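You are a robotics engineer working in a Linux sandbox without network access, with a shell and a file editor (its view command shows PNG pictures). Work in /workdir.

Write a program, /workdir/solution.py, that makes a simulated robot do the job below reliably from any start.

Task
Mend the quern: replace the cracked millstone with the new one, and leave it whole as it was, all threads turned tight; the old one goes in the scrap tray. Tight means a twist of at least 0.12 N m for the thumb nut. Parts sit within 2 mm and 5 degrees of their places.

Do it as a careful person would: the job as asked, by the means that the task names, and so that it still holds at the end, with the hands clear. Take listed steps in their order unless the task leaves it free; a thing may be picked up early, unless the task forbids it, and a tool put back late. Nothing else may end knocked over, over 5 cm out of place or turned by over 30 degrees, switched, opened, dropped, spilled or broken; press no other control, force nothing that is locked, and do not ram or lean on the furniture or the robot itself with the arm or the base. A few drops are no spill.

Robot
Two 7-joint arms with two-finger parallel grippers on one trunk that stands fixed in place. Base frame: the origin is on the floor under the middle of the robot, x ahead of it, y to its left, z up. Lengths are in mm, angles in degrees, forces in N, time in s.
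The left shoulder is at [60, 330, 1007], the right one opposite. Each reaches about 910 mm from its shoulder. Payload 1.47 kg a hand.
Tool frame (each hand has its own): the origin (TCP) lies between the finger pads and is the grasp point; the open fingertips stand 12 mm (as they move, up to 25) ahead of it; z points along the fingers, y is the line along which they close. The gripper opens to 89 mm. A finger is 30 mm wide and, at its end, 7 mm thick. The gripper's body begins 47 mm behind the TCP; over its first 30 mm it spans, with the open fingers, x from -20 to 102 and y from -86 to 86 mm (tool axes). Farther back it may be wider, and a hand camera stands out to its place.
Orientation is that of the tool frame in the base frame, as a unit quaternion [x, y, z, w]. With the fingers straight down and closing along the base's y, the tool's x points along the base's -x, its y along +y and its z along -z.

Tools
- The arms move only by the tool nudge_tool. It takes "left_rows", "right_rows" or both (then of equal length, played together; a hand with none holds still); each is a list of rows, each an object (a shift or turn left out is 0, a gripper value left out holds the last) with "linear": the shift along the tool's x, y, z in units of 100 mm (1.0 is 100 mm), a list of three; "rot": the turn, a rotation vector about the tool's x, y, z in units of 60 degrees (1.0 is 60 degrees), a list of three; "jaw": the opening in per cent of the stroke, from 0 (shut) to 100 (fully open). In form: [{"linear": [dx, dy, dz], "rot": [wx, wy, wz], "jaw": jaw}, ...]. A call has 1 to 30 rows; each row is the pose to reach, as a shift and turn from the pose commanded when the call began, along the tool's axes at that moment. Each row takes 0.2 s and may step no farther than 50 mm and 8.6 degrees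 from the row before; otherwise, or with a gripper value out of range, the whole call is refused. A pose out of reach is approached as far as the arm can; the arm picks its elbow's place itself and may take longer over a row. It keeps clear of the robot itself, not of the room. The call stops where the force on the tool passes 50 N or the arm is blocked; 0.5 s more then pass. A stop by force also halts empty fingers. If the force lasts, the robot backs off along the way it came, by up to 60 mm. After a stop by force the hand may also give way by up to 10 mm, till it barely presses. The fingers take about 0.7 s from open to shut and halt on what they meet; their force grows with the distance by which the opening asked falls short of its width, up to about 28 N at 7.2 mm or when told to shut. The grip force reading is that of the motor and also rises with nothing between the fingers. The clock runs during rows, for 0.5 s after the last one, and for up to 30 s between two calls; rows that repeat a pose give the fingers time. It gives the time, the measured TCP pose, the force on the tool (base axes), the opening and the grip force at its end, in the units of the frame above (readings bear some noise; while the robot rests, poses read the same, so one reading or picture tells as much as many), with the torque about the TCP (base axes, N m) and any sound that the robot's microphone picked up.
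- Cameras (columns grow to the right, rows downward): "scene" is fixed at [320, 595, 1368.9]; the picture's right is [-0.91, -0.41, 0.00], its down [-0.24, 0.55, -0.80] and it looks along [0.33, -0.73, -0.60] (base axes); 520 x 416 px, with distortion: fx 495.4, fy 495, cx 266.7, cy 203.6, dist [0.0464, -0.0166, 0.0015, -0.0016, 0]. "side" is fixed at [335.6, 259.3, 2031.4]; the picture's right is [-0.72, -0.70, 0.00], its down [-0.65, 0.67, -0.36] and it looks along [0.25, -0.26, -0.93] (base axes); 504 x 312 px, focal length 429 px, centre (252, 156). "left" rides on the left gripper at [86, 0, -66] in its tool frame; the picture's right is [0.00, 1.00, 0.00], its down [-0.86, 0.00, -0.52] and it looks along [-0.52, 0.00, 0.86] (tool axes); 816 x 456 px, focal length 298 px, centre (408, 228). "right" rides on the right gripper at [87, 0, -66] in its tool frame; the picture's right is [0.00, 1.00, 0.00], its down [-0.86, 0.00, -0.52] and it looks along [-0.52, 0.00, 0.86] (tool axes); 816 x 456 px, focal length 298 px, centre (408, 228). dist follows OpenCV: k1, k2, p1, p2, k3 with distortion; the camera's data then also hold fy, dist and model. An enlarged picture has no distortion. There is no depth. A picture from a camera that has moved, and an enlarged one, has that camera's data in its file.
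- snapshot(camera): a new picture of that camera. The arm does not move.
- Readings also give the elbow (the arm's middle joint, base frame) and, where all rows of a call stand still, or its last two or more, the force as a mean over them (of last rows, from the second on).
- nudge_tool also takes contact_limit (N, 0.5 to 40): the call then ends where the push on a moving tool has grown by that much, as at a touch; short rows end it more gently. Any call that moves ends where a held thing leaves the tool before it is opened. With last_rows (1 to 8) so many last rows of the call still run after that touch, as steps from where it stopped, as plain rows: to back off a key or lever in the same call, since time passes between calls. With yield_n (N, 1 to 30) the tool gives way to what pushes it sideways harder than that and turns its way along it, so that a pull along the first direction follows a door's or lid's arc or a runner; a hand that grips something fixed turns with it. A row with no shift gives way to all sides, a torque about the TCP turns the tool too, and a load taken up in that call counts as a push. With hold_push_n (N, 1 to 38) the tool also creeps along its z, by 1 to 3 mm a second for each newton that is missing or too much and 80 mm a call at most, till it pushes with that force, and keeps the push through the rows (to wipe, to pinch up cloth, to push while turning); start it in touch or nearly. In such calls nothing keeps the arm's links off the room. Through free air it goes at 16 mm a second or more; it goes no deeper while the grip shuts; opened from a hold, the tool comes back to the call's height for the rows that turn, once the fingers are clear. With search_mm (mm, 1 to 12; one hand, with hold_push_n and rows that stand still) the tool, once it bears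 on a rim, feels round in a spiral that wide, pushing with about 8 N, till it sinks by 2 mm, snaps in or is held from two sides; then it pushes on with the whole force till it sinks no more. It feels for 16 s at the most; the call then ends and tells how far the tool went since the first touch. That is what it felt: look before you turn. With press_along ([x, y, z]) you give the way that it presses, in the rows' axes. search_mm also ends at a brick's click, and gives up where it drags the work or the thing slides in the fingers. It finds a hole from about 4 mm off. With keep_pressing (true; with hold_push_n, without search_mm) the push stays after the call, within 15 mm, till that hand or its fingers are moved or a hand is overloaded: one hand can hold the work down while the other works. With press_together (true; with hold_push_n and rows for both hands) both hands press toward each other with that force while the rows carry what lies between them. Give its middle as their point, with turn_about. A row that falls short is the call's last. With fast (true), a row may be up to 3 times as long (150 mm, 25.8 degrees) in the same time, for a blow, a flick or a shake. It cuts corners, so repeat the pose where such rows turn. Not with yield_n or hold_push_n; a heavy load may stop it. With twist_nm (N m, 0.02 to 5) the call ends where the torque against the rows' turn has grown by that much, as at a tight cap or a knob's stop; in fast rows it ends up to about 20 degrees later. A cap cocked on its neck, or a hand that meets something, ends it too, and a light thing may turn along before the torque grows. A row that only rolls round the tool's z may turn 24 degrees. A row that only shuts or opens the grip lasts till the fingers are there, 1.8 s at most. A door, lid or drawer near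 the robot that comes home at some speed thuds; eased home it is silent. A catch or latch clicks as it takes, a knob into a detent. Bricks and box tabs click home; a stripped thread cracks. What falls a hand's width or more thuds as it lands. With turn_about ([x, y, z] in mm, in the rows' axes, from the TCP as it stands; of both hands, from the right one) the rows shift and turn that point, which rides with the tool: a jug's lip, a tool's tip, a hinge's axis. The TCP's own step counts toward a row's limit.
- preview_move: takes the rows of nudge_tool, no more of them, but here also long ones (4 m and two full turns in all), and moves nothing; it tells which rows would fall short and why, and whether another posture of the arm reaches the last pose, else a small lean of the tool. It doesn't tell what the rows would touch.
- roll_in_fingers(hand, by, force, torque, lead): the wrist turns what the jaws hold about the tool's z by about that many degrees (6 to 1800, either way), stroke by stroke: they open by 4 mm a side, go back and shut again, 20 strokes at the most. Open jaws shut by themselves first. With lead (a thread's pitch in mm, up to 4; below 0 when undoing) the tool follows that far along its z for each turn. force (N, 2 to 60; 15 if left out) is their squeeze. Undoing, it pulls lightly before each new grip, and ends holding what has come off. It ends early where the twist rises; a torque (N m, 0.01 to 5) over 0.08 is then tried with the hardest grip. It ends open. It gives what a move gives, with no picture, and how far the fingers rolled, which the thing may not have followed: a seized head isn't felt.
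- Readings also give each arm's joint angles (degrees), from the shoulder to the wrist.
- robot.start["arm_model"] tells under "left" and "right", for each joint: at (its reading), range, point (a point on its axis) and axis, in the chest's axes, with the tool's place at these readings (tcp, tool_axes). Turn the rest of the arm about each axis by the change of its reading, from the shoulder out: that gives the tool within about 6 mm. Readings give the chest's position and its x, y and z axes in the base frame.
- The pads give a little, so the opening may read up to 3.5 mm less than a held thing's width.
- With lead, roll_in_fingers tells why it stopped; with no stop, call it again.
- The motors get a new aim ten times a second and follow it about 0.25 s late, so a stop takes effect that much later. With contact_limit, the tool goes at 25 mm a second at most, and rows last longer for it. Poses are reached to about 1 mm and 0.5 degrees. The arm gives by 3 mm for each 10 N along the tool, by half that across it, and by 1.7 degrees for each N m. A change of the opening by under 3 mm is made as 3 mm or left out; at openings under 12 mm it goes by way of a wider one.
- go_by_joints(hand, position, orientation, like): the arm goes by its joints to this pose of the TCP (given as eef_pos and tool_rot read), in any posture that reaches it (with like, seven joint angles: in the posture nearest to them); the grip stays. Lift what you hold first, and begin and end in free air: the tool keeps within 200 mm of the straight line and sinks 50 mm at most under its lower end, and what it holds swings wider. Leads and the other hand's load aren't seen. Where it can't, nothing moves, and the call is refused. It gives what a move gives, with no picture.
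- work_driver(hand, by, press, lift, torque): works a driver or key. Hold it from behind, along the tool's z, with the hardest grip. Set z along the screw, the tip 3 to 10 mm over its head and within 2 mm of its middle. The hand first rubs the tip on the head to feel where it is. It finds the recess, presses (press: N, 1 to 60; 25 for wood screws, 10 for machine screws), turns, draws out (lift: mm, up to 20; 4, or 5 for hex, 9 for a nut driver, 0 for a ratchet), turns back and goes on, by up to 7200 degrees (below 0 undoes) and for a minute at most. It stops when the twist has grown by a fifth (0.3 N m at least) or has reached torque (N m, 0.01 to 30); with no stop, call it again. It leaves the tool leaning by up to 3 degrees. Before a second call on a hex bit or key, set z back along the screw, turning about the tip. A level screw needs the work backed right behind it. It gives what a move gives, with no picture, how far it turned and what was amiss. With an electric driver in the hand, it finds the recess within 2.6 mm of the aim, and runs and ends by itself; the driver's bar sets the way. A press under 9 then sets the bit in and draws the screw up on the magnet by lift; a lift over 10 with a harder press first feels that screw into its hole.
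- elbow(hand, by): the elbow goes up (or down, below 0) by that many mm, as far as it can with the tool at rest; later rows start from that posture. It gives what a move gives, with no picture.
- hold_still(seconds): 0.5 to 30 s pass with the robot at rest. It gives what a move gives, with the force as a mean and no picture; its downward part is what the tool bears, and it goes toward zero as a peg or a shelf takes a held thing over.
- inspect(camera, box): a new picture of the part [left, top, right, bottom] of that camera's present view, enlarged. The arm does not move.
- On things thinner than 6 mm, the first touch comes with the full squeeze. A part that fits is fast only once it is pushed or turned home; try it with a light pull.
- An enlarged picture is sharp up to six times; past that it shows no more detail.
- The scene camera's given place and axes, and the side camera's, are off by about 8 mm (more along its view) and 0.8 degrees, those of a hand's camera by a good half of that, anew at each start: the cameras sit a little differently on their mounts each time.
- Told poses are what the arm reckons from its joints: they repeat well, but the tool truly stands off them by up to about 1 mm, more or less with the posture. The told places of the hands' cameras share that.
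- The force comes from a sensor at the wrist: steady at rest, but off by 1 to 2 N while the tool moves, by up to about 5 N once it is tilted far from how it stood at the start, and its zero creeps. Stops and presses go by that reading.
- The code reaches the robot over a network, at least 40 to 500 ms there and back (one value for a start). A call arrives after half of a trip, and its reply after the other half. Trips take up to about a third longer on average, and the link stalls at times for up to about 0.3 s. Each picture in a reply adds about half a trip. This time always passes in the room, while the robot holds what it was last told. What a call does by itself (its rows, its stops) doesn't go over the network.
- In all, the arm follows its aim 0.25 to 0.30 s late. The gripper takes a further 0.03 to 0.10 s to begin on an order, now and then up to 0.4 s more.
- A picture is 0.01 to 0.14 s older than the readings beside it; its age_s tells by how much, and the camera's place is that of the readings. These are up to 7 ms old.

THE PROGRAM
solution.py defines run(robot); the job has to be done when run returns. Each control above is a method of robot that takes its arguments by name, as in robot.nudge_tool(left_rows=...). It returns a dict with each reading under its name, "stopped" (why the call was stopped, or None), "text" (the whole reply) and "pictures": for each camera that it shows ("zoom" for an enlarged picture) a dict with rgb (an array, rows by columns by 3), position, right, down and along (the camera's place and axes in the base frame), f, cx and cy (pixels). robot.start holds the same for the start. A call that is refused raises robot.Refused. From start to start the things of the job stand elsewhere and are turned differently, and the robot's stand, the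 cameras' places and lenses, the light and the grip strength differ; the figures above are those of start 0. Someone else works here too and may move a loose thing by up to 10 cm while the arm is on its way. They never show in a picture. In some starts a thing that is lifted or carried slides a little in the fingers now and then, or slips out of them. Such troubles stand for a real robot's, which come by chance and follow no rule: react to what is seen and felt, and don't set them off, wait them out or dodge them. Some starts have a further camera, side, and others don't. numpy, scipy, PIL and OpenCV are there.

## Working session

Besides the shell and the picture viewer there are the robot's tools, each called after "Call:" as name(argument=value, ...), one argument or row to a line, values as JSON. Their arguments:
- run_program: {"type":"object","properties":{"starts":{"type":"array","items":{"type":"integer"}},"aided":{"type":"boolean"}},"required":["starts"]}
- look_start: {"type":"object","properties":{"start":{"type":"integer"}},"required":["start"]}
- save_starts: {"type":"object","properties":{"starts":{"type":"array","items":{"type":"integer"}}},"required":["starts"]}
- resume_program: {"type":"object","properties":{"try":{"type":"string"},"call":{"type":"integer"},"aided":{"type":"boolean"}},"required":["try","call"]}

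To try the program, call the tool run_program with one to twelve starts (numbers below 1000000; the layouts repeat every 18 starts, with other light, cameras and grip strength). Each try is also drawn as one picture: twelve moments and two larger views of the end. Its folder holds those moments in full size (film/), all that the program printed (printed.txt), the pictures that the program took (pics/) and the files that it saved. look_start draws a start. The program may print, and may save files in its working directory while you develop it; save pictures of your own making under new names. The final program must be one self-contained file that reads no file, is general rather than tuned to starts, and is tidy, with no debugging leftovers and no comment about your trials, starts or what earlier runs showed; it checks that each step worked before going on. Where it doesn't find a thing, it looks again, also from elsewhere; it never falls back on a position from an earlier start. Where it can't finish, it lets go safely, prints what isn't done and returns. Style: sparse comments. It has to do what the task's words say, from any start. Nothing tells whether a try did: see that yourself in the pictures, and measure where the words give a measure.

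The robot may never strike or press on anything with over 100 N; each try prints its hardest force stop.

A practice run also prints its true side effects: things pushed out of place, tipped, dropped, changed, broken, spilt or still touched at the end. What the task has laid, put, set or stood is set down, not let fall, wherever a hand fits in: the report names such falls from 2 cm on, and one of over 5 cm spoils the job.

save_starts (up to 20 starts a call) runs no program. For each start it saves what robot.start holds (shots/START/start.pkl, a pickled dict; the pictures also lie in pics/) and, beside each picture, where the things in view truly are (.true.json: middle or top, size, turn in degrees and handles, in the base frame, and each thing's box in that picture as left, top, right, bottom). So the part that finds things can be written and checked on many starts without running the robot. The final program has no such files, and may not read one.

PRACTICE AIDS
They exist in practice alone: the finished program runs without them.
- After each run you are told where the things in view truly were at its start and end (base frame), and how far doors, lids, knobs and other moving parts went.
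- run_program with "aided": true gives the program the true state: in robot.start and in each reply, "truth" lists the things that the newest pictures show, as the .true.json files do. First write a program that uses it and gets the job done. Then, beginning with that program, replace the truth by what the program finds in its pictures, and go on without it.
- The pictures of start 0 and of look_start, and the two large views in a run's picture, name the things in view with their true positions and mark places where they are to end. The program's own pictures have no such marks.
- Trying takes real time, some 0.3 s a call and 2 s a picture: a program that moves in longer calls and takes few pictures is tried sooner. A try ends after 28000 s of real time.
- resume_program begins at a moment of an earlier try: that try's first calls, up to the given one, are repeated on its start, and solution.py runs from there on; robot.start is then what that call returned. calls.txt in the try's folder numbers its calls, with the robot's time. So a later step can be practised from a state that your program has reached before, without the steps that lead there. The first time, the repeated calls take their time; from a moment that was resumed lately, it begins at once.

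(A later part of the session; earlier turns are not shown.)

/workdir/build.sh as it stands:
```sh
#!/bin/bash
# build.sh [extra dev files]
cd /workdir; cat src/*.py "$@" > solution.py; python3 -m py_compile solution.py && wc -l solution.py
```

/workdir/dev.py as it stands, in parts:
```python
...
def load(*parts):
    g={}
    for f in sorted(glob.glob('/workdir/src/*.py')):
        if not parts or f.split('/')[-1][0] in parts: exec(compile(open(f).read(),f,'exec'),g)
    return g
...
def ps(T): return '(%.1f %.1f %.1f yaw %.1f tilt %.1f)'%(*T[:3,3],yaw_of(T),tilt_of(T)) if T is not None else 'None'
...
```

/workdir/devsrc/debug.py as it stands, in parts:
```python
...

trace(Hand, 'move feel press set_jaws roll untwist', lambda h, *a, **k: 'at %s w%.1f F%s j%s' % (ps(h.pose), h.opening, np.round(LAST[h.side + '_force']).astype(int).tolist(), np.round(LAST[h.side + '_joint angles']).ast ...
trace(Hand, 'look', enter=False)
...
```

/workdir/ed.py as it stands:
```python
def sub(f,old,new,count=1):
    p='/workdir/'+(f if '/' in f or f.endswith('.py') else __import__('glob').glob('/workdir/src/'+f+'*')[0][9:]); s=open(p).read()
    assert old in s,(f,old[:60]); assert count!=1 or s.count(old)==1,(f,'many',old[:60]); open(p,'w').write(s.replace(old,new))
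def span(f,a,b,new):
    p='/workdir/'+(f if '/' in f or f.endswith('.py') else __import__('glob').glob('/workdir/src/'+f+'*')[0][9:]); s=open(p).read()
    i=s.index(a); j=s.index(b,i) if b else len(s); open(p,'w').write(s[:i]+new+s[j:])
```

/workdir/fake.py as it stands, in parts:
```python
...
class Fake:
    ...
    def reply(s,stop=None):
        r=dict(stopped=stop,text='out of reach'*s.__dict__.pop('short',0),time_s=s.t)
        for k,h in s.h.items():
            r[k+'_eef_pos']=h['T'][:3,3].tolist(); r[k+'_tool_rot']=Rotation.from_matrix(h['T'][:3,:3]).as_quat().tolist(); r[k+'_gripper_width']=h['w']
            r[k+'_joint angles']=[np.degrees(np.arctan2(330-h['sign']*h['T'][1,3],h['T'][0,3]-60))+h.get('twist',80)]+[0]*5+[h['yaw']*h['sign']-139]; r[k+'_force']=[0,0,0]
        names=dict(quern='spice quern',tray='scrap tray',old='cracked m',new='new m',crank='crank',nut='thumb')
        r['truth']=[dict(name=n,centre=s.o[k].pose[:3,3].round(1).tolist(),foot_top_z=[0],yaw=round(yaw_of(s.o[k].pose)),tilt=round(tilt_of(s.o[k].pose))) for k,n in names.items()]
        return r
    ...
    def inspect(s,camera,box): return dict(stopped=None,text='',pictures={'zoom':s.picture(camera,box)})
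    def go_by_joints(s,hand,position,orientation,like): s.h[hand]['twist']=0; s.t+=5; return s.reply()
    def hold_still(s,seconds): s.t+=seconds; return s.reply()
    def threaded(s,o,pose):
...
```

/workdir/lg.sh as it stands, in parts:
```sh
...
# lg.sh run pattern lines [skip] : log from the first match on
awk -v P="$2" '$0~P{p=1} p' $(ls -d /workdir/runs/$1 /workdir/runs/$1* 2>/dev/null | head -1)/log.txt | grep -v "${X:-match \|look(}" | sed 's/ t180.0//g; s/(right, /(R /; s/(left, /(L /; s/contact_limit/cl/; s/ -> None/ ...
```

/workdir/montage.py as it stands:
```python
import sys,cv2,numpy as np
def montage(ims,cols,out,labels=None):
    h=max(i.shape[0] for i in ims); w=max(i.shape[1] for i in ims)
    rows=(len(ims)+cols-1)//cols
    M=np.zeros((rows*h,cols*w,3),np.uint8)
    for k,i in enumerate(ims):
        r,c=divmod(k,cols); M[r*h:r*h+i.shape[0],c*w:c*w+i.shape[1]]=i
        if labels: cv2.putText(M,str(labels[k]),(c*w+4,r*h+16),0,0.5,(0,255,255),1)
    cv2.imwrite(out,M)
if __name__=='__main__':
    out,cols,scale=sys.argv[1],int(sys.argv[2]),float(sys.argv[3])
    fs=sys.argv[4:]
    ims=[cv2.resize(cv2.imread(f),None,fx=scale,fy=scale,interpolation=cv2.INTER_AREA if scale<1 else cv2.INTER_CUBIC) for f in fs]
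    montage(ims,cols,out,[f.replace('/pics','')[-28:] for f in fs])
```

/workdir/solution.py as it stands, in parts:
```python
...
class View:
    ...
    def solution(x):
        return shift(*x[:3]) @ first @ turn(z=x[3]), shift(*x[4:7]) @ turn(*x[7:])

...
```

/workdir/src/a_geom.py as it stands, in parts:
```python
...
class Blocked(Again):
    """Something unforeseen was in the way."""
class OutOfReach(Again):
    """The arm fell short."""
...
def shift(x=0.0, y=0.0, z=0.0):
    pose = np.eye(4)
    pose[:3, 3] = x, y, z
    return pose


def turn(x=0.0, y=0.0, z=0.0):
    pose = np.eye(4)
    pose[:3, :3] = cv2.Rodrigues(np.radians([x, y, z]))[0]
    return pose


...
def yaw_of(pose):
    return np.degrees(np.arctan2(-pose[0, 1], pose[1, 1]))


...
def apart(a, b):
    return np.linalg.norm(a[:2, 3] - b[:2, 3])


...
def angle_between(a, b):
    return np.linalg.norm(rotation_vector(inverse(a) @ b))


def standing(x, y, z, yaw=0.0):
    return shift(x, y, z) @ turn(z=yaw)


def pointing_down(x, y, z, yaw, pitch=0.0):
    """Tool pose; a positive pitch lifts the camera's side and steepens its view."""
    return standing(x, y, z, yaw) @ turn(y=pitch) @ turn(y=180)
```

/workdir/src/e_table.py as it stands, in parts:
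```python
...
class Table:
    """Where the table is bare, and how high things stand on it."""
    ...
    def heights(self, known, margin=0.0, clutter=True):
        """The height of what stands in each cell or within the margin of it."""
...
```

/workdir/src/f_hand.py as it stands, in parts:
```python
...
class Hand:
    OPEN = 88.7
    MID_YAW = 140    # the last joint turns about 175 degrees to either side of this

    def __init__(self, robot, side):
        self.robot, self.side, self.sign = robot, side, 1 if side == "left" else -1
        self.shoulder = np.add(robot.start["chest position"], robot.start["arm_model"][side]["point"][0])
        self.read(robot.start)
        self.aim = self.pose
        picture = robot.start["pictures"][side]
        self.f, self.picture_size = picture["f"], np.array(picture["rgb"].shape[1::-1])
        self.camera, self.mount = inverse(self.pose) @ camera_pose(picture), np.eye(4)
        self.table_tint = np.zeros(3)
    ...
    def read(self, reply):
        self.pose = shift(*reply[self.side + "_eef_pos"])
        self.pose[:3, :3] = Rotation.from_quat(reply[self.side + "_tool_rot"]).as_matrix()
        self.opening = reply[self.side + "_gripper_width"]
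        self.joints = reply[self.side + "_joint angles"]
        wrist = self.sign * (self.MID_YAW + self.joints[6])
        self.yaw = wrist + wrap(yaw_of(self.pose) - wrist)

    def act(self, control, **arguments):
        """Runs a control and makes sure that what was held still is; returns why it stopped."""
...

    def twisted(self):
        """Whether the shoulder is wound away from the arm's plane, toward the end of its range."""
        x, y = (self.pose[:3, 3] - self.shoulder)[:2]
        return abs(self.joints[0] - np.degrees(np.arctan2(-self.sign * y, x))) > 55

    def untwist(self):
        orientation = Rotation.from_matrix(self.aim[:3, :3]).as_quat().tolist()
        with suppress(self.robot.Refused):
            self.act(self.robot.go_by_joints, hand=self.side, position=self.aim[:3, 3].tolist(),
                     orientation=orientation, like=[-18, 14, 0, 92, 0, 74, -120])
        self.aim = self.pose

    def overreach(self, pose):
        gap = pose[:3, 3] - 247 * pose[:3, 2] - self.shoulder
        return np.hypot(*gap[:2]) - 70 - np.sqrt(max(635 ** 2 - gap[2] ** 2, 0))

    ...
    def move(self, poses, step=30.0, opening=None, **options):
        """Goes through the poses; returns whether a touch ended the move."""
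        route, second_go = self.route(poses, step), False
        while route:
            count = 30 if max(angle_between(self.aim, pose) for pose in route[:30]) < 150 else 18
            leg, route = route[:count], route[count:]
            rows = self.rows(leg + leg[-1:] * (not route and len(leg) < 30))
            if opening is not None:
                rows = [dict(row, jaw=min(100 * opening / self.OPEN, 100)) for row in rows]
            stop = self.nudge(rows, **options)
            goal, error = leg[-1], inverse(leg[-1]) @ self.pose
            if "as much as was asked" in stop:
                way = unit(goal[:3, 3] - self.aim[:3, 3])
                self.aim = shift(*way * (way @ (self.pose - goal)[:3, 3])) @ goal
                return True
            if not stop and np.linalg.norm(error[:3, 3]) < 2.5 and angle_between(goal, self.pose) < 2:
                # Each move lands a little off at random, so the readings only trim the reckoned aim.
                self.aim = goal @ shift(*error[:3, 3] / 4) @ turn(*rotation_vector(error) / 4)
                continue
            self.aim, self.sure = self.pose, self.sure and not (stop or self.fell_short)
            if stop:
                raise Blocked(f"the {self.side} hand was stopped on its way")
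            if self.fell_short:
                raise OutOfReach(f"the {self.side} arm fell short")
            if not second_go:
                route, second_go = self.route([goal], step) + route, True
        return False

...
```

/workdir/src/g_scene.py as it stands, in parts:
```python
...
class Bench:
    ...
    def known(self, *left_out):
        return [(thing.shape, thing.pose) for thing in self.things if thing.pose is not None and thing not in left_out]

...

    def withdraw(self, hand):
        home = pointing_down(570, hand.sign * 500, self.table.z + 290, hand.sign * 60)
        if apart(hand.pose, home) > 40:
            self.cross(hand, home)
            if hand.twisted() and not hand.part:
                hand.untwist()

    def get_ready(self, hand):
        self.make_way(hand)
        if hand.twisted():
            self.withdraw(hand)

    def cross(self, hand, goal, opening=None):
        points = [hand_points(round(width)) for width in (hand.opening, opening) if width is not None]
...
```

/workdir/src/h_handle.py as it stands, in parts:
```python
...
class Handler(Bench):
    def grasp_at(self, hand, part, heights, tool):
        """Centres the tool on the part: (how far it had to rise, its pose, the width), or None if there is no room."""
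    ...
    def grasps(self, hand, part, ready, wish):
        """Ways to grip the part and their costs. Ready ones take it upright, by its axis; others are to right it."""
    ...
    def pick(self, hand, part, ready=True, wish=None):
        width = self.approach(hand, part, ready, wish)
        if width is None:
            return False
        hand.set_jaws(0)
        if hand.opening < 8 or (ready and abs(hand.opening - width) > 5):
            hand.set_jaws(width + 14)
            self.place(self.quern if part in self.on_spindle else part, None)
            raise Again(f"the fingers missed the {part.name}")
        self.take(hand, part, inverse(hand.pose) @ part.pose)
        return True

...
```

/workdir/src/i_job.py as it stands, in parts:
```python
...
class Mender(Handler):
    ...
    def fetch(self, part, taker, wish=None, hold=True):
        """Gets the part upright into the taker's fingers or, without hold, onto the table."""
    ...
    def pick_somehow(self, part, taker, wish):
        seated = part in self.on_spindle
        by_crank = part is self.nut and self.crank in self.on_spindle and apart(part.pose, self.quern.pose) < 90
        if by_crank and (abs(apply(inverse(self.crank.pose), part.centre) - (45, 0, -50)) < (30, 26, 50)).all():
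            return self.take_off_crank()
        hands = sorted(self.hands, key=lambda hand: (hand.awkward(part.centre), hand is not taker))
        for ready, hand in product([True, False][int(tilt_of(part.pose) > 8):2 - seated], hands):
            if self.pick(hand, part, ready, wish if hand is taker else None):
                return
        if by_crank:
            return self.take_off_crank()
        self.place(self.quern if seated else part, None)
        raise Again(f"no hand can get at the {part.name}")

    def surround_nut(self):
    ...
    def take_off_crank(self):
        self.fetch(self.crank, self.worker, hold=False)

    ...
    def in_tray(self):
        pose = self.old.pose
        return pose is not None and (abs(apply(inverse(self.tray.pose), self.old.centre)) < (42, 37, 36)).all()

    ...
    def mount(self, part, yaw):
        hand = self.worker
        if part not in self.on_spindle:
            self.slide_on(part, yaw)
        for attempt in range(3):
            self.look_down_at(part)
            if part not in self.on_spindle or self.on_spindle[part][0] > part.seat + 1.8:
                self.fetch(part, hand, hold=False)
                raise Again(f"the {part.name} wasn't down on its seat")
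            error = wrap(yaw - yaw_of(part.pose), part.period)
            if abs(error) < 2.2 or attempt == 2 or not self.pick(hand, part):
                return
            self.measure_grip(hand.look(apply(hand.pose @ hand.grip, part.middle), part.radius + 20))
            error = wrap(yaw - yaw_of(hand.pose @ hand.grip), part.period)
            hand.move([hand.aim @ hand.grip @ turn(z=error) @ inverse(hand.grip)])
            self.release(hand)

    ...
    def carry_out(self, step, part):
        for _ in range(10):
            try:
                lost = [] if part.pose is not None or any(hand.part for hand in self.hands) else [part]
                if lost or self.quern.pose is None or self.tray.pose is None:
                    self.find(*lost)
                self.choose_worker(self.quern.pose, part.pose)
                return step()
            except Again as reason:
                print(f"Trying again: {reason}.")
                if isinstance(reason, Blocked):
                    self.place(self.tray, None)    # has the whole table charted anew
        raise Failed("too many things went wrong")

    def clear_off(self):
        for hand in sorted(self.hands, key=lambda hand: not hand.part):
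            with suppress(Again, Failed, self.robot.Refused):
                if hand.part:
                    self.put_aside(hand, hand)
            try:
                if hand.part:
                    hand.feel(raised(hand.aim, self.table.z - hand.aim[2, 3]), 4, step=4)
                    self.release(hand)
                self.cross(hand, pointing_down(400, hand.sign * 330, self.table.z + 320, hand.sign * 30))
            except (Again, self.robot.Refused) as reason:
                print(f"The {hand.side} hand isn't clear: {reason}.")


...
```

```bash
cd /workdir && grep -n "fell short\|untwist\|DROP\|==== STEP" runs/013_start11/log.txt | cut -c1-120 | head -30; n=$(grep -n "fell short" runs/013_start11/log.txt | head -1 | cut -d: -f1); sed -n "$((n-45)),$((n+12))p" runs/013_start11/log.txt | grep -v "match \|look(" | sed 's/ t180.0//g; s/(right, /(R /; s/contact_limit/cl/' | cut -c1-210
```

```text
10:  11.6 #3      untwist(right) -> None at (569.9 -499.5 1051.5 y-60.0 t179.7) w88.7 F[0, 0, 0] j[-25, 12, 7, -138] 
78:  88.6 #29  ==== STEP <lambda> [('right', [-2.43, -3.68, 4.2, 0.23, -0.32, -0.14]), ('left', [1.25, -0.27, 5.92, 0.05
115: 135.2 #46  ==== STEP take_off_nut [('left', [1.25, -0.27, 5.92, 0.05, 0.21, 0.18]), ('right', [-2.43, -3.68, 4.2, 0
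203: 404.6 #77  ==== STEP take_off_crank [('right', [-2.43, -3.68, 4.2, 0.23, -0.32, -0.14]), ('left', [1.25, -0.27, 5.9
248: 435.4 #92  ==== STEP scrap_old_stone [('right', [-2.43, -3.68, 4.2, 0.23, -0.32, -0.14]), ('left', [1.25, -0.27, 5.
307: 470.7 #111 ==== STEP fit_new_stone [('right', [-2.43, -3.68, 4.2, 0.23, -0.32, -0.14]), ('left', [1.25, -0.27, 5.92
364: 512.6 #129 ==== STEP fit_crank [('left', [1.25, -0.27, 5.92, 0.05, 0.21, 0.18]), ('right', [-2.43, -3.68, 4.2, 0.23
432: 555.1 #149 ==== STEP screw_on_nut [('right', [-2.43, -3.68, 4.2, 0.23, -0.32, -0.14]), ('left', [1.25, -0.27, 5.92,
455: 573.7 #158    DROP thumb nut (545.2 -68.5 881.9 y166.2 t0.1)
579: 701.1 #209      DROP thumb nut (494.4 -108.5 845.2 y62.9 t120.9)
714: 812.4 #261         !! OutOfReach the right arm fell short 
772: 840.6 #281         !! OutOfReach the right arm fell short 
830: 869.2 #301         !! OutOfReach the right arm fell short 
888: 898.4 #321         !! OutOfReach the right arm fell short 
946: 927.5 #341         !! OutOfReach the right arm fell short 
1004: 956.9 #361         !! OutOfReach the right arm fell short 
1062: 985.4 #381         !! OutOfReach the right arm fell short 
1120:1014.4 #401         !! OutOfReach the right arm fell short 
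1123:1015.6 #402   !! OutOfReach the right arm fell short 
 792.8 #246      move(R [(471.8 -219.2 773.8 y-115.3)], 3, None, cl=5) -> False at (472.4 -219.3 773.5 y-115.3 t179.9) w41.9 F[0, 0, 0] j[54, 49, -58, 87] 
 792.8 #246     feel(R (471.8 -219.2 773.8 y-115.3), 5, step=3) -> 0.00 at (472.4 -219.3 773.5 y-115.3 t179.9) w41.9 F[0, 0, 0] j[54, 49, -58, 87] 
 792.8 #246     approach -> 28 
 794.0 #247    set_jaws(R 0) -> None at (472.5 -219.3 773.8 y-115.3 t179.9) w28.1 F[0, 0, 1] j[54, 49, -58, 87] 
 794.0 #247    pick -> True 
 794.0 #247  mount(crank, -79.84)
 794.0 #247   slide_on(crank, -79.84)
 794.0 #247    fetch(crank, right, <lambda>)
 794.0 #247     put_aside(R right)
 794.0 #247      free_spots(thumb nut, [right], toppled=False) -> array(150, 3)  
 794.0 #248      plan_rest(R array(150, 3), -0.06, -115.32) -> [[565.0, -140.0, 740.0], -115.32]  
 794.0 #248      set_down(R [565.0, -140.0, 740.0], -115.32, -0.06)
 794.0 #248       travel(R (565.7 -140.1 787.8 y-115.3 t179.9))
 796.1 #249        move(R [(472.0 -219.2 783.8 y-115.3)], 5, None, cl=12) -> False at (471.9 -219.6 783.7 y-115.3 t179.9) w28.1 F[1, 1, -1] j[54, 48, -59, 88] 
 799.4 #250        move(R [(565.7 -140.1 787.8 y-115.3 t179.9) of 10], 19, None) -> False at (565.8 -139.4 788.0 y-115.3 t179.9) w28.1 F[1, 0, 0] j[44, 68, -57, 108] 
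 799.4 #251       measure_grip(view61)
 799.4 #251        measure_grip -> None grip (-1.3 -0.3 -33.5 y150.6 t0.1) sure True part (566.2 -139.5 754.7 y35.3 t0.7) T[@799 [567.0, -140.0, 767.0] foot 755.0 y5.0 t0]
 803.4 #252           stop: stopped in row 13 (right hand): the force on the tool changed by as much as was asked; the commanded pose now 
 803.4 #252        move(R [(565.7 -139.9 763.5 y-115.3 t179.9)], 1.50, None, cl=2.50) -> True at (566.2 -139.8 773.6 y-115.4 t179.9) w28.1 F[1, 0, 1] j[44, 70, -57, 107] 
 804.8 #253           stop: stopped in row 3 (right hand): the force on the tool changed by as much as was asked; the commanded pose now l
 804.8 #253        move(R [(565.7 -139.9 763.5 y-115.3 t179.9)], 1.50, None, cl=2.50) -> True at (566.2 -139.8 773.6 y-115.4 t179.9) w28.1 F[1, 0, 1] j[44, 70, -57, 107] 
 804.8 #253       feel(R (565.7 -139.9 763.5 y-115.3 t179.9), 2.50) -> 10.10 at (566.2 -139.8 773.6 y-115.4 t179.9) w28.1 F[1, 0, 1] j[44, 70, -57, 107] 
 804.8 #253       release(right)
 806.1 #254        set_jaws(R 42.10) -> None at (566.2 -139.8 773.6 y-115.4 t179.9) w41.9 F[0, 0, 1] j[44, 70, -57, 107] 
 806.1 #254     pick(R crank, True, <lambda>)
 806.1 #254      approach(R crank, True, <lambda>)
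 806.1 #255           preview_move right hand would fall short: row 2, 3 (row 2: joint 6 at its end (1 is at the shoulder); short by 28.0 mm and 12.0 degrees; another posture of the arm reaches the last pose)
 806.1 #256           preview_move right hand would fall short: row 1, 2 (row 1: the arm is stretched; short by 26.0 mm and 7.0 degrees; another posture of the arm reaches the last pose)
 806.1 #257           preview_move right hand would fall short: row 3, 4 (row 3: the arm is stretched; short by 28.0 mm and 16.0 degrees; another posture of the arm reaches the last pose)
 806.1 #258           preview_move right hand would fall short: row 4, 5, 6, 7 (row 4: joint 6, 7 at its end (1 is at the shoulder); short by 13.0 mm and 20.0 degrees; another posture of the arm reaches the las
 806.1 #259           preview_move right hand would fall short: row 3, 4, 5, 6, 7 (row 3: joint 7 at its end (1 is at the shoulder); short by 3.0 mm and 7.0 degrees; another posture of the arm reaches the last 
 806.1 #260           preview_move right hand would fall short: row 4, 5, 6, 7, 8 (row 4: joint 6, 7 at its end (1 is at the shoulder); short by 12.0 mm and 23.0 degrees; another posture of the arm reaches the 
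 806.1 #260       plan_grasp(R crank, True, <lambda>) -> None  
 806.1 #260      pick -> False 
 806.1 #260     pick(left, crank, True, None)
 806.1 #260      approach(left, crank, True, None)
 812.4 #261            nudge_tool right hand out of reach, approached as far as the arm can: row 16 (row 16: joint 6 at its end (1 is at the shoulder); short by 5.0 mm and 1.0 degrees)
 812.4 #261         !! OutOfReach the right arm fell short 
 812.4 #261 start_nut()
 812.4 #261  fetch(thumb nut, right)
 812.4 #261   pick(R thumb nut, True, None)
 812.4 #261    approach(R thumb nut, True, None)
 812.4 #262     plan_grasp(R thumb nut, True, None) -> [(566.6 -138.5 773.8 y-99.8), 27]  
 812.4 #262     travel(R (566.6 -138.5 813.8 y-99.8), 41)
 817.0 #263      move(R [(566.6 -138.5 813.8 y-99.8) of 13], 37, 41) -> False at (566.7 -138.8 812.1 y-99.8 t179.8) w41.9 F[0, 1, 1] j[35, 60, -33, 104] 
 817.0 #264     confirm(view62, thumb nut)
 817.0 #264      confirm -> None (566.3 -139.8 740.0 y35.3 t0.0) T[@817 [567.0, -140.0, 752.0] foot 740.0 y5.0 t0]
 818.8 #265     move(R [(566.3 -139.8 813.4 y-99.8)], 30.00, 41) -> False at (566.5 -140.1 812.5 y-99.8) w41.9 F[0, 0, 1] j[34, 59, -33, 104] 
```

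```bash
cd /workdir && n=$(grep -n "no hand can get" runs/013_start5/log.txt | head -1 | cut -d: -f1); sed -n "$((n-25)),$((n+45))p" runs/013_start5/log.txt | grep -v "match \|look(" | sed 's/ t180.0//g; s/(right, /(R /; s/contact_limit/cl/' | cut -c1-200; python3 - <<'E'
import pickle
d=pickle.load(open('/workdir/shots/0/start.pkl','rb'))
for k,v in d['arm_model']['right'].items(): print(k,v)
E
```

```text
 725.0 #210 confirm(view57, cracked stone)
 725.0 #210  confirm -> None (643.5 -206.2 744.3 y92.3 t0.3) T[@725 [643.0, -207.0, 760.0] foot 744.0 y-88.0 t0]
 725.0 #210 ==== STEP fit_new_stone [('right', [2.83, 1.7, -3.26, -0.63, 0.56, 0.2]), ('left', [-3.09, 0.47, 3.34, 0.11, 0.07, -0.16])]
 725.0 #210 mount(new stone, -86.24)
 725.0 #210  slide_on(new stone, -86.24)
 725.0 #210   fetch(new stone, left, <lambda>)
 725.0 #210    pick(left, new stone, True, <lambda>)
 725.0 #210     approach(left, new stone, True, <lambda>)
 728.9 #211       move(R [(570.0 -500.0 1030.3 y-60.0) of 13], 37, None) -> False at (568.6 -499.9 1030.0 y-60.3 t179.7) w88.4 F[0, 0, 1] j[-74, 23, 67, -124] 
 730.9 #212       untwist(right) -> None at (569.6 -499.4 1030.7 y-59.9 t179.8) w88.4 F[0, 0, 1] j[-25, 12, 8, -137] 
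 730.9 #212      plan_grasp(left, new stone, True, <lambda>) -> None  
 730.9 #212     pick -> False 
 730.9 #212    pick(R new stone, True, None)
 730.9 #212     approach(R new stone, True, None)
 730.9 #212      plan_grasp(R new stone, True, None) -> None  
 730.9 #212     pick -> False 
 730.9 #212    pick(left, new stone, False, <lambda>)
 730.9 #212     approach(left, new stone, False, <lambda>)
 730.9 #212      plan_grasp(left, new stone, False, <lambda>) -> None  
 730.9 #212     pick -> False 
 730.9 #212    pick(R new stone, False, None)
 730.9 #212     approach(R new stone, False, None)
 730.9 #212      plan_grasp(R new stone, False, None) -> None  
 730.9 #212     pick -> False 
 730.9 #212    !! Again no hand can get at the new stone 
 730.9 #212 find(new stone)
 730.9 #212  survey(0)
 730.9 #212   travel(left, (469.0 234.0 1050.3 y10.0 t170.0), 88.70)
 734.3 #213    move(left, [(469.0 234.0 1050.3 y10.0 t170.0) of 12], 37, 88.70) -> False at (469.7 233.6 1049.8 y10.1 t170.1) w88.8 F[0, 0, 0] j[39, -4, -27, -158] 
 734.3 #214   travel(left, (441.4 -132.5 1050.3 y10.0 t170.0), 88.70)
 738.1 #215    move(left, [(441.4 -132.5 1050.3 y10.0 t170.0) of 14], 37, 88.70) -> False at (442.3 -132.7 1050.1 y10.2 t170.1) w88.8 F[0, 0, 0] j[54, 33, -12, -126] 
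 738.1 #216   travel(left, (593.6 -32.0 1050.3 y90.0 t170.0), 88.70)
 741.9 #217    move(left, [(593.6 -32.0 1050.3 y90.0 t170.0) of 14], 37, 88.70) -> False at (594.2 -32.1 1051.5 y89.9 t169.9) w88.8 F[0, 0, 0] j[47, 35, -27, -67] 
 741.9 #218   survey -> [view60 of 3] 
 741.9 #218  patches new stone [[742.0, 315.0, 755.0], [592.0, -232.0, 755.0], [810.0, -135.0, 755.0], [630.0, -165.0, 745.0]]
 741.9 #218  examine(new stone, [742.5, 315.0, 755.3], 0)
 741.9 #218   travel(left, (742.5 315.0 840.3 y30.0), 88.70)
 746.5 #219    move(left, [(742.5 315.0 913.5 y30.0) of 16], 37, 88.70) -> False at (742.2 314.6 914.0 y30.1 t179.8) w88.8 F[0, 0, 0] j[12, 50, -22, -156] 
 746.5 #220   travel(left, (742.5 315.0 840.3 y120.0), 88.70)
 750.5 #221    move(left, [(742.5 315.0 913.5 y120.0) of 15], 37, 88.70) -> False at (742.9 315.3 914.0 y120.1 t179.9) w88.8 F[0, 0, 0] j[18, 54, -36, -70] 
 750.5 #222   patches new stone [[735.0, 315.0, 771.0], [668.0, 240.0, 731.0]]
 750.5 #222   recognise([view61, view62], new stone, [735.0, 315.0, 771.3], [[shape, (580.6 -109.9 740.3 y-11.4 t0.0)] of 5], 740.32) -> [(735.1 314.4 748.7 y121.8 t0.2), 0.76]  cpu 3.0
 750.5 #222   possible(new stone, (735.1 314.4 748.7 y121.8 t0.2)) -> True  
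 750.5 #222 mount(new stone, -86.24)
 750.5 #222  slide_on(new stone, -86.24)
 750.5 #222   fetch(new stone, left, <lambda>)
 750.5 #222    pick(left, new stone, True, <lambda>)
 750.5 #222     approach(left, new stone, True, <lambda>)
 750.5 #223      plan_grasp(left, new stone, True, <lambda>) -> [(734.9 318.3 773.9 y-88.2), 58]  
 750.5 #223      travel(left, (734.9 318.3 813.9 y-88.2), 72)
 760.1 #225       move(left, [(734.9 318.3 813.9 y-88.2) of 22], 37, 72) -> False at (735.9 318.2 813.9 y-88.4 t179.9) w72.0 F[0, 0, 0] j[30, 64, -55, 72] 
 760.1 #226      confirm(view63, new stone)
 760.1 #226       confirm -> None (734.9 314.8 748.6 y121.8 t0.2) T[@760 [734.0, 315.0, 764.0] foot 748.0 y-58.0 t0]
 761.3 #227      move(left, [(734.7 318.8 813.9 y-88.2)], 30.00, 72) -> False at (735.5 319.3 814.3 y-88.4 t179.9) w72.0 F[0, 0, 0] j[30, 64, -55, 71] 
 764.9 #228       move(left, [(734.7 318.8 773.8 y-88.2)], 3, None, cl=5) -> False at (735.2 318.4 773.7 y-88.4 t179.9) w72.0 F[0, 0, 0] j[29, 67, -53, 71] 
 764.9 #228      feel(left, (734.7 318.8 773.8 y-88.2), 5, step=3) -> 0.00 at (735.2 318.4 773.7 y-88.4 t179.9) w72.0 F[0, 0, 0] j[29, 67, -53, 71] 
 764.9 #228      approach -> 58 
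 766.5 #229     set_jaws(left, 0) -> None at (734.8 318.6 774.6 y-88.1 t179.8) w58.0 F[0, 0, 0] j[29, 67, -53, 71] 
 766.5 #229     pick -> True 
 766.5 #229   line_up(new stone, 93.76)
 766.5 #229    travel(left, (630.8 7.5 886.3 y-116.1 t179.6))
at [80.23, -31.4, -45.64, 117.18, -21.95, 86.21, -139.35]
range [[-175.0, 175.0], [-116.0, 118.0], [-175.0, 175.0], [-3.0, 181.0], [-175.0, 175.0], [-95.0, 178.0], [-175.0, 175.0]]
point [[60.0, -330.0, 0.0], [60.0, -330.0, 0.0], [34.1, -480.4, 250.1], [76.4, -455.9, 269.2], [358.2, -252.2, 318.4], [358.2, -252.2, 318.4], [415.9, -202.8, 221.4]]
axis [[0.0, 0.0, 1.0], [-0.9855, 0.1697, 0.0], [-0.0884, -0.5134, 0.8536], [-0.5855, 0.7201, 0.3724], [0.7572, 0.6498, -0.0659], [-0.6513, 0.7588, -0.0006], [0.0006, -0.0004, -1.0]]
slides [False, False, False, False, False, False, False]
tcp [416.0, -202.8, 71.6]
tool_axes [[-1.0, 0.0003, -0.0006], [0.0003, 1.0, -0.0004], [0.0006, -0.0004, -1.0]]
```

```bash
cd /workdir && cat dev.py | head -60; ls runs/013_start9 | grep state; grep -n "recognise\|DROP\|!!" runs/013_start9/log.txt | tail -22 | cut -c1-220; sed -n 150,230p fake.py
```

```text
import pickle,glob,json,time,sys
def load(*parts):
    g={}
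    for f in sorted(glob.glob('/workdir/src/*.py')):
        if not parts or f.split('/')[-1][0] in parts: exec(compile(open(f).read(),f,'exec'),g)
    return g
G=load()
globals().update({k:v for k,v in G.items() if not k.startswith('__')})
from montage import montage
REL=np.eye(4); REL[:3]=np.array([[0,1,0],[-.8552,0,-.5182],[-.5182,0,.8552],[86,0,-66]]).T
class FH:
    def __init__(s,m=np.zeros(6),w=88.7,tint=(-.08,-.17,5.18)): s.mount=shift(*m[:3])@turn(*m[3:]); s.camera=REL; s.part=None; s.opening=w; s.table_tint=np.array(tint)
def mk(pic,h,T=None,w=None):
    if T is not None: h.camera=inverse(T)@camera_pose(pic)
    if w is not None: h.opening=w
    v=View(pic,h); v.rgb=np.ascontiguousarray(pic['rgb']); return v
def qT(p,q):
    T=np.eye(4); T[:3,:3]=Rotation.from_quat(q).as_matrix(); T[:3,3]=p; return T
def pview(path,h):
    d=pickle.load(open(path,'rb')); v=mk(d['pic'],h,qT(d['p'],d['q']),d['w']); v.truth=d.get('truth'); return v
def jview(path,h,w=None):
    p=json.load(open(path+'.json')); p['rgb']=cv2.imread(path+'.png')[:,:,::-1]; return mk(p,h,None,w)
def draw(view,items,others=(),scale=1,im=None):
    im=cv2.resize(view.rgb[:,:,::-1],None,fx=scale,fy=scale,interpolation=cv2.INTER_CUBIC) if im is None else im
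    for shape,pose in items:
        pts,n=view.outline(shape,pose,others)
        for u in view.project(pts,pose): cv2.circle(im,tuple(np.round(((u+.5)*scale-.5)*16).astype(int)),14,(255,255,0),-1,cv2.LINE_AA,4)
    return im
def ps(T): return '(%.1f %.1f %.1f yaw %.1f tilt %.1f)'%(*T[:3,3],yaw_of(T),tilt_of(T)) if T is not None else 'None'
def ms(h): return np.r_[h.mount[:3,3],rotation_vector(h.mount)].round(2)
SHOTS=list(range(18))+list(range(100,118))
def start_views(s):
    d=pickle.load(open(f'/workdir/shots/{s}/start.pkl','rb')); vs=[]
    for c in('left','right'):
        h=FH(); v=mk(d['pictures'][c],h,qT(d[c+'_eef_pos'],d[c+'_tool_rot']),d[c+'_gripper_width']); h.table_tint=table_tint(v,740); vs.append(v)
    t={}
    for k in(s%18,s):
        for c in('scene','left','right'): t.update({x['name']:x for x in json.load(open(f'/workdir/shots/{k}/pics/000_{c}.true.json'))['things']})
    return vs,t
def things():
    return dict(quern=Thing("quern", base_shape(Shape()), "dark", (0, 0, 40), 66, 1),tray=Thing("scrap tray", tray_shape(Shape(3)), "white", (0, 0, 15), 62, 180),
      new=Thing("new stone", stone_shape(Shape()), "grey", (0, 0, 15), 30, 180, BED_TOP, [1]),old=Thing("old stone", stone_shape(Shape()), "brown", (0, 0, 15), 30, 180, BED_TOP, [1]),
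      crank=Thing("crank", crank_shape(Shape()), "red", (3, 0, 4), 17, 360, STONE_TOP, [1]),nut=Thing("nut", nut_shape(Shape(1)), "brass", (0, 0, 13), 16, 30, SHOULDER, [1]))

import zlib
def rview(run,n):
    d=pickle.load(open(sorted(glob.glob(f'/workdir/runs/{run}*/view_{n:03d}.pkl'),key=len)[0],'rb'))
    h=FH(); h.mount,h.camera,h.opening,h.table_tint,h.grip,h.side=d['mount'],d['camera'],d['opening'],d['tint'],d['grip'],d['side']; h.part=None
    pic=dict(d['pic'],rgb=cv2.imdecode(d['png'],1)[:,:,::-1]); v=mk(pic,h); v.truth=d['truth']; v.partname=d['part']; return v
def sheet(ims,cols,out,scale=1):
    ims=[cv2.resize(i,None,fx=scale,fy=scale,interpolation=cv2.INTER_AREA) if scale!=1 else i for i in ims]
    H=max(i.shape[0] for i in ims); W=max(i.shape[1] for i in ims); rows=-(-len(ims)//cols)
    S=np.zeros((H*rows,W*cols,3),np.uint8)
    for k,i in enumerate(ims): S[k//cols*H:k//cols*H+i.shape[0],k%cols*W:k%cols*W+i.shape[1]]=i if i.ndim==3 else i[...,None]
    cv2.imwrite(out,S)
def label(im,t): cv2.putText(im,str(t),(5,28),0,0.9,(0,0,255),2); return im
PAL=dict(table=(0,160,0),board=(0,200,255),grey=(128,128,128),white=(255,255,255),dark=(120,0,120),brown=(30,70,130),brass=(0,255,255),red=(0,0,255))
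def classes(v):
    im=np.zeros(v.rgb.shape,np.uint8)
    for c,p in PAL.items(): im[v.coloured(c)]=p
state_029_lambda.pkz
state_046_take_off_nut.pkz
state_077_take_off_crank.pkz
state_101_scrap_old_stone.pkz
state_122_fit_new_stone.pkz
state_162_fit_crank.pkz
state_180_screw_on_nut.pkz
517: 555.7 #189    DROP thumb nut (543.8 -65.7 874.1 y167.2 t0.2)
518: 557.9 #191     !! Again the thumb nut slipped out of the fingers 
543: 577.7 #202   recognise([view51, view52], thumb nut, [720.0, -96.0, 755.3], [[shape, (516.1 -41.3 830.1 y-97.2 t0.2)] of 5], 740.32) -> [(719.3 -82.4 754.5 y-89.4 t89.6), 0.69]  cpu 6.2
556: 588.2 #203   !! Again no hand can get at the thumb nut 
580: 607.3 #213   recognise([view56, view57], thumb nut, [720.0, -96.0, 745.3], [[shape, (516.1 -41.3 830.1 y-97.2 t0.2)] of 5], 740.32) -> [(719.2 -82.2 755.5 y-89.2 t89.6), 0.69]  cpu 5.9
632: 651.8 #231     recognise([view60, view61], thumb nut, [430.3, -249.3, 756.5], [[shape, (516.1 -41.3 830.1 y-97.2 t0.2)] of 5], 740.32) -> [(439.3 -239.6 753.6 y-139.8 t89.8), 0.68]  cpu 6.2
656: 672.1 #240      DROP thumb nut (489.6 -201.5 789.8 y-138.3 t69.7)
657: 674.6 #242       !! Again the thumb nut slipped out of the fingers 
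682: 698.0 #253   recognise([view66, view67], thumb nut, [540.0, -172.0, 761.3], [[shape, (516.1 -41.3 830.1 y-97.2 t0.2)] of 5], 740.32) -> [(538.1 -169.2 767.7 y-148.4 t178.8), 0.83]  cpu 6.1
695: 708.4 #254   !! Again no hand can get at the thumb nut 
719: 727.6 #264   recognise([view71, view72], thumb nut, [540.0, -172.0, 761.3], [[shape, (516.1 -41.3 830.1 y-97.2 t0.2)] of 5], 740.32) -> [(537.8 -169.2 767.8 y-58.4 t178.1), 0.77]  cpu 6.4
732: 738.3 #265   !! Again no hand can get at the thumb nut 
756: 757.8 #275   recognise([view76, view77], thumb nut, [540.0, -172.0, 761.3], [[shape, (516.1 -41.3 830.1 y-97.2 t0.2)] of 5], 740.32) -> [(537.8 -169.3 767.8 y2.0 t179.0), 0.83]  cpu 6.3
769: 768.5 #276   !! Again no hand can get at the thumb nut 
793: 788.0 #286   recognise([view81, view82], thumb nut, [540.0, -172.0, 761.3], [[shape, (516.1 -41.3 830.1 y-97.2 t0.2)] of 5], 740.32) -> [(537.9 -169.1 768.0 y-58.1 t178.9), 0.81]  cpu 5.5
806: 797.7 #287   !! Again no hand can get at the thumb nut 
830: 817.2 #297   recognise([view86, view87], thumb nut, [540.0, -172.0, 761.3], [[shape, (516.1 -41.3 830.1 y-97.2 t0.2)] of 5], 740.32) -> [(537.9 -169.4 767.6 y-88.6 t178.8), 0.83]  cpu 6.1
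843: 827.6 #298   !! Again no hand can get at the thumb nut 
867: 847.0 #308   recognise([view91, view92], thumb nut, [540.0, -172.0, 761.3], [[shape, (516.1 -41.3 830.1 y-97.2 t0.2)] of 5], 740.32) -> [(537.8 -169.4 767.6 y-148.8 t178.6), 0.80]  cpu 6.2
880: 857.5 #309   !! Again no hand can get at the thumb nut 
904: 877.0 #319   recognise([view96, view97], thumb nut, [540.0, -172.0, 761.3], [[shape, (516.1 -41.3 830.1 y-97.2 t0.2)] of 5], 740.32) -> [(537.6 -169.2 767.7 y1.4 t178.6), 0.81]  cpu 5.8
917: 887.2 #320   !! Again no hand can get at the thumb nut 
                if len(q): q=q[q[:,2]<fingertip(min(np.ptp(q[:,1]),88))]
                if len(q)>3 and np.ptp(q[:,1])>want:
                    h['w']=np.ptp(q[:,1])-1; h['held']=o; mid=(q[:,1].max()+q[:,1].min())/2
                    if not s.threaded(o,o.pose): h['grip']=shift(y=-mid)@inverse(h['T'])@o.pose; o.pose=h['T']@h['grip']
                    else: h['T']=h['T']@shift(y=mid); h['grip']=inverse(h['T'])@o.pose
                    return
        h['w']=want
    def poses(s,h,rows,about=(0,0,0),check=True):
        if not 1<=len(rows)<=30: raise Refused('row count %d'%len(rows))
        last=np.eye(4)
        for r in rows:
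            P=shift(*about)@shift(*np.array(r.get('linear',[0,0,0]))*100)@turn(*np.array(r.get('rot',[0,0,0]))*60)@shift(*-np.array(about)); d=inverse(last)@P; last=P
            if check and (np.linalg.norm(d[:3,3])>50 or np.linalg.norm(rotation_vector(d))>8.6 or not 0<=r.get('jaw',0)<=100): raise Refused('row too long %s %s'%(d[:3,3],rotation_vector(d)))
            yield h['cmd']@P,r.get('jaw')
    def preview_move(s,**k):
        (key,rows),=k.items(); h=s.h[key[:-5]]; yaw=h['yaw']; bad=False
        for T,_ in s.poses(h,rows,check=False): yaw+=wrap(yaw_of(T)-yaw); bad|=s.far(h,T,yaw)
        return dict(stopped=None,text='would fall short' if bad else 'every row is in reach')
    def nudge_tool(s,left_rows=None,right_rows=None,contact_limit=None,hold_push_n=None,search_mm=None,turn_about=(0,0,0),**k):
        h=s.h['left' if left_rows else 'right']; rows=left_rows or right_rows; stop=None; Ps=list(s.poses(h,rows,turn_about)); s.t+=.2*len(rows)+.7; Q=s.o['quern'].pose
        if hold_push_n:
            for T,_ in Ps: s.put(h,T)
            o=h['held']
            if o and apart(o.pose,Q)<(search_mm or 1)+1: s.put(h,shift(*(Q-o.pose)[:2,3])@h['T']); s.t+=3
            if o and o.name=='nut' and not search_mm and s.threaded(o,o.pose): s.thread=(8 if s.thread is None else s.thread)-.3
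            while not s.blocked(h,raised(h['T'],-.2)): s.put(h,raised(h['T'],-.2))
            h['cmd']=h['T']; return s.reply()
        noise=shift(*s.rng.normal(0,.3,3)) if any('linear' in r for r in rows) else np.eye(4)
        for T,jaw in Ps:
            if jaw is not None: s.jaws(h,jaw*.887)
            if len(rows)==1 and 'linear' not in rows[0]: break
            if s.far(h,T,h['yaw']+wrap(yaw_of(T)-h['yaw'])): s.short=True; break
            A=h['T']; d=inverse(A)@noise@T; n=int(np.linalg.norm(d[:3,3])/(.3 if contact_limit and np.linalg.norm(d[:3,3])<4 and d[2,3]>0 else 8))+1; was=s.blocked(h,A)
            for i in range(1,n+1):
                B=A@shift(*d[:3,3]*i/n)@turn(*rotation_vector(d)*i/n); what=s.blocked(h,B)
                if what and not(B[2,3]>=h['T'][2,3]-.7 and what in('hex','seat','thread','spindle') and (not contact_limit or d[2,3]<0)) and not (was and d[2,3]<0):
                    stop='the force on the tool changed by as much as was asked' if contact_limit else 'passed its limit'
                    if not contact_limit: s.note('COLLISION with',what,B[:3,3].round())
                    break
                s.put(h,B)
            if stop: break
            o=h['held']
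            if o and o.name=='nut' and not s.threaded(o,o.pose): s.thread=None
            if o and d[2,3]**2+d[0,3]**2+d[1,3]**2>25 and s.rng.random()<s.slip: s.drop(h); stop='the held thing left the tool'; break
            if s.rng.random()<s.move and h['T'][2,3]>950:
                n=s.rng.choice(['new','tray','nut','crank']); o=s.o[n]; P=shift(*s.rng.uniform(-60,60,2))@o.pose
                if o.pose[2,3]<760 and all(x['held'] is not o for x in s.h.values()) and not s.hits(apply(raised(P,9 if n!='tray' else 1),o.pts),[n]) and not(n=='tray' and s.o['old'].pose[2,3]<750):
                    o.pose=P; s.note('MOVED',n); n=='tray' or s.settle(o)
        T=Ps[-1][0]; h['cmd']=h['T'] if stop or 'short' in s.__dict__ or np.abs(T-h['T'])[:3].max()>3 or np.abs(T-h['T'])[:3,:3].max()>.03 else T
        return s.reply(stop)
    def roll_in_fingers(s,hand,by,force=15,lead=0,torque=None):
        h=s.h[hand]; o=s.o['nut']; s.t+=abs(by)/40; stop=None
        if s.thread is None and by<0 and apart(h['T'],o.pose)<5: s.jaws(h,0); return s.reply('it has come off its thread and is still held')
        if s.thread is None or apart(h['T'],o.pose)>5 or abs(h['T'][2,3]-o.pose[2,3]-34)>6: s.note('ROLL on nothing'); return s.reply()
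        new=np.clip(s.thread-by/360*1.25,0,8); dz=new-s.thread; s.thread=new; s.tight=new==0; o.pose=raised(o.pose,dz); s.put(h,raised(h['T'],dz)); h['cmd']=h['T']; h['w']=36
        if new==0: stop='the twist at the wrist rose to the torque asked for'
        if new==8: s.jaws(h,0); stop='it has come off its thread and is still held'
        return s.reply(stop)
    def verdict(s):
        Q=s.o['quern'].pose; o=s.o; on=lambda n,z:apart(o[n].pose,Q)<1 and abs(o[n].pose[2,3]-740-z)<1
        return dict(new=on('new',66),crank=on('crank',90),nut=on('nut',99) and s.tight,old=apart(o['old'].pose,o['tray'].pose)<30 and o['old'].pose[2,3]<760,yaw=round(wrap(yaw_of(o['crank'].pose)-s.yaw0),1),t=round(s.t))
if __name__=='__main__':
    start=int(sys.argv[1]); a=[float(x) for x in sys.argv[2:]]+[0,0,0]; d=f'/workdir/runs/f{start}_{int(a[2])}'; os.system(f'rm -rf {d}; mkdir -p {d}'); os.chdir(d)
    ns={}
    for f in sorted(glob.glob('/workdir/src/*.py'))+['/workdir/devsrc/debug.py']: exec(compile(open(f).read(),f,'exec'),ns)
    r=Fake(start,a[0],a[1],int(a[2])); ns['run'](r); v=r.verdict(); print('VERDICT',start,'OK' if all(v[k] for k in('new','crank','nut','old')) else 'FAIL',v)
```

```bash
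cd /workdir && python3 - <<'E'
from ed import *
span('f','    def twisted(self):','    def overreach(','''    def twisted(self):
        """Whether the shoulder or the wrist is wound out of the arm's plane, toward the end of its range."""
        x, y = (self.pose[:3, 3] - self.shoulder)[:2]
        swing = self.joints[0] - np.degrees(np.arctan2(-self.sign * y, x))
        return abs(swing) > 55 or abs(self.joints[4]) > 60 or self.joints[5] < 10

    def untwist(self, goal):
        orientation = Rotation.from_matrix(goal[:3, :3]).as_quat().tolist()
        with suppress(self.robot.Refused):
            self.act(self.robot.go_by_joints, hand=self.side, position=goal[:3, 3].tolist(),
                     orientation=orientation, like=self.PLAIN_POSTURE)
        self.aim = self.pose

''')
sub('f','''    MID_YAW = 140    # the last joint turns about 175 degrees to either side of this
''','''    MID_YAW = 140    # the last joint turns about 175 degrees to either side of this
    PLAIN_POSTURE = [-18, 14, 0, 92, 0, 74, -120]
''')
sub('f','route, second_go = self.route(poses, step), False','route, retries = self.route(poses, step), 2')
span('f','''            if stop:
                raise Blocked''','''        return False

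    def feel''','''            if stop and (self.part or "left the tool" not in stop):
                raise Blocked(f"the {self.side} hand was stopped on its way")
            if self.fell_short:
                raise OutOfReach(f"the {self.side} arm fell short")
            here = np.argmin([np.linalg.norm((pose - self.pose)[:3, 3]) + angle_between(pose, self.pose) for pose in leg])
            route, retries = self.route(leg[here:] * (retries > 0) + route, step), retries - 1
''')
span('g','    def withdraw(self, hand):','    def get_ready(','''    def withdraw(self, hand):
        home = pointing_down(570, hand.sign * 500, self.table.z + 290, hand.sign * 60)
        if apart(hand.pose, home) > 40:
            with suppress(OutOfReach):
                self.cross(hand, home)
        if (hand.twisted() or hand.fell_short) and not hand.part and hand.pose[2, 3] > self.table.z + 170:
            hand.untwist(home)
        if apart(hand.pose, home) > 150:
            raise OutOfReach(f"the {hand.side} arm can't draw back")

''')
sub('g','''        if hand.twisted():
            self.withdraw(hand)

    def cross''','''        if hand.twisted() or hand.fell_short:
            self.withdraw(hand)

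    def cross''')
sub('i','part.seat + 1.8','part.seat + 2.5')
sub('i','''            except Again as reason:
                print(f"Trying''','''            except (Again, self.robot.Refused) as reason:
                print(f"Trying''')
sub('i','''        if by_crank:
            return self.take_off_crank()
''','''        if by_crank:
            return self.take_off_crank()
        if part is not self.old and self.in_tray() and apart(part.pose, self.tray.pose) < 80:
            return self.fetch(self.old, taker, hold=False)
''')
sub('devsrc/debug.py',"[[0, 1, 2, 6]]","")
sub('fake.py',"+[0]*5+","+[0]*4+[70]+")
sub('fake.py',"def go_by_joints(s,hand,position,orientation,like): s.h[hand]['twist']=0; s.t+=5; return s.reply()","""def go_by_joints(s,hand,position,orientation,like):
        h=s.h[hand]; h['twist']=0; s.t+=5; T=shift(*position); T[:3,:3]=Rotation.from_quat(orientation).as_matrix(); h['T']=h['cmd']=T; h['yaw']=yaw_of(T); return s.reply()""")
E
grep -c "" src/*.py; cat runs/012_start1/calls.txt | head -20 | cut -c1-200
```

```text
src/a_geom.py:98
src/b_shapes.py:107
src/c_parts.py:100
src/d_fit.py:237
src/e_table.py:120
src/f_hand.py:167
src/g_scene.py:280
src/h_handle.py:189
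src/i_job.py:230
1 4.0 s nudge_tool
2 7.4 s nudge_tool
3 10.8 s go_by_joints
4 15.5 s nudge_tool
5 16.5 s nudge_tool
6 16.6 s inspect
7 21.4 s nudge_tool
8 21.4 s inspect
9 27.3 s nudge_tool
10 27.4 s inspect
11 33.6 s nudge_tool
12 33.7 s inspect
13 39.9 s nudge_tool
14 40.0 s inspect
15 47.3 s nudge_tool
16 48.1 s nudge_tool
17 51.2 s nudge_tool
18 52.4 s nudge_tool
19 53.6 s nudge_tool
20 58.7 s nudge_tool
```

```bash
cd /workdir && python3 - <<'E'
from ed import *
span('g','    def withdraw(self, hand):','    def get_ready(','''    def withdraw(self, hand):
        home = pointing_down(570, hand.sign * 500, self.table.z + 290, hand.sign * 60)
        for _ in range(3):
            if apart(hand.pose, home) > 40:
                with suppress(OutOfReach):
                    self.cross(hand, home)
        if apart(hand.pose, home) > 150:
            raise OutOfReach(f"the {hand.side} arm can't draw back")
        if (hand.twisted() or hand.fell_short) and not hand.part:
            hand.untwist(home)

''')
E
sed -n 60,100p dev.py
cat > /tmp/t9.py <<'E'
import sys; sys.path.insert(0,'/workdir')
from dev import *
st=pickle.loads(zlib.decompress(open('/workdir/runs/013_start9/state_180_screw_on_nut.pkz','rb').read()))
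class R:
    start=pickle.load(open('/workdir/shots/9/start.pkl','rb')); Refused=Exception
m=Mender(R()); m.table=Table(st['z']); m.table.__dict__.update(st['table'])
for t in m.things: t.pose=st['poses'][t.name]; print(t.name,ps(t.pose))
m.nut.pose=standing(537.8,-169.3,767.8,2)@turn(y=179)
for out in ((),(m.old,)):
  for margin in (2.5,0):
    H=m.table.heights(m.known(m.nut,*out),margin=margin); h=m.hands[0]
    P=[(c,m.grasp_at(h,m.nut,H,t)) for c,t in m.grasps(h,m.nut,False,None)]; P=[p for p in P if p[1]]
    print(out,margin,len(P),[(round(c),round(p[0],1)) for c,p in sorted(P,key=lambda p:p[0])[:3]])
E
python3 /tmp/t9.py
```

```text
    for c,p in PAL.items(): im[v.coloured(c)]=p
    return im
def rstate(path):
    return pickle.loads(zlib.decompress(open(glob.glob(path)[0],'rb').read()))
quern (515.3 -41.1 740.3 yaw -97.3 tilt 0.0)
scrap tray (536.1 -221.9 740.3 yaw 112.7 tilt 0.0)
cracked stone (537.3 -221.2 744.0 yaw -97.3 tilt 0.6)
new stone (515.3 -41.1 806.2 yaw 82.4 tilt 0.0)
crank (516.1 -41.3 830.1 yaw -97.2 tilt 0.2)
thumb nut (610.5 -124.8 740.3 yaw 112.5 tilt 0.0)
() 2.5 0 []
() 0 0 []
(<Thing object at 0x7f5fc9de3ed0>,) 2.5 1 [(68, np.float64(8.0))]
(<Thing object at 0x7f5fc9de3ed0>,) 0 2 [(68, np.float64(7.9)), (68, np.float64(8.0))]
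```

```bash
cd /workdir && ./build.sh && awk 'length>120{print FILENAME":"FNR": "length": "$0}' src/*.py; python3 - <<'E'
import ast,re
s=open('/workdir/solution.py').read(); t=ast.parse(s)
names=[n.name for n in ast.walk(t) if isinstance(n,(ast.FunctionDef,ast.ClassDef))]+[x.id for n in t.body if isinstance(n,ast.Assign) for x in ast.walk(n.targets[0]) if isinstance(x,ast.Name)]
names+=[x.attr for x in ast.walk(t) if isinstance(x,ast.Attribute) and isinstance(x.ctx,ast.Store)]
print([n for n in set(names) if len(re.findall(r'\b'+n+r'\b',s))<2])
for f in ast.walk(t):
    if isinstance(f,ast.FunctionDef):
        st={x.id for x in ast.walk(f) if isinstance(x,ast.Name) and isinstance(x.ctx,ast.Store)}|{a.arg for a in f.args.args}
        ld={x.id for x in ast.walk(f) if isinstance(x,ast.Name) and isinstance(x.ctx,ast.Load)}
        u=st-ld-{'_','self'}
        if u: print(f.name,u)
E
python3 -m pyflakes solution.py 2>&1 | head; python3 -m pycodestyle --version 2>&1 | head -1
```

```text
1529 solution.py
src/f_hand.py:129: 122:             here = np.argmin([np.linalg.norm((pose - self.pose)[:3, 3]) + angle_between(pose, self.pose) for pose in leg])
src/g_scene.py:14: 121:         self.crank = Thing("crank", crank_shape(Shape()), "red", (3, 0, 4), 13, 360, STONE_TOP, [(0, 0, 4), (49, 0, 27)])
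src/h_handle.py:47: 122:                     yield cost + abs(slide - liked), pointing_down(*apply(part.pose, centre), yaw, pitch) @ shift(x=slide)
src/h_handle.py:116: 124:         yaws = sorted(liked_yaw + np.arange(0, 360, 20), key=lambda yaw: abs(wrap(yaw - liked_yaw)) / 20 + hand.strain(yaw))
[]
scan {'score'}
chart {'count'}
put_aside {'attempt'}
python3.13: No module named pyflakes
python3.13: No module named pycodestyle
```

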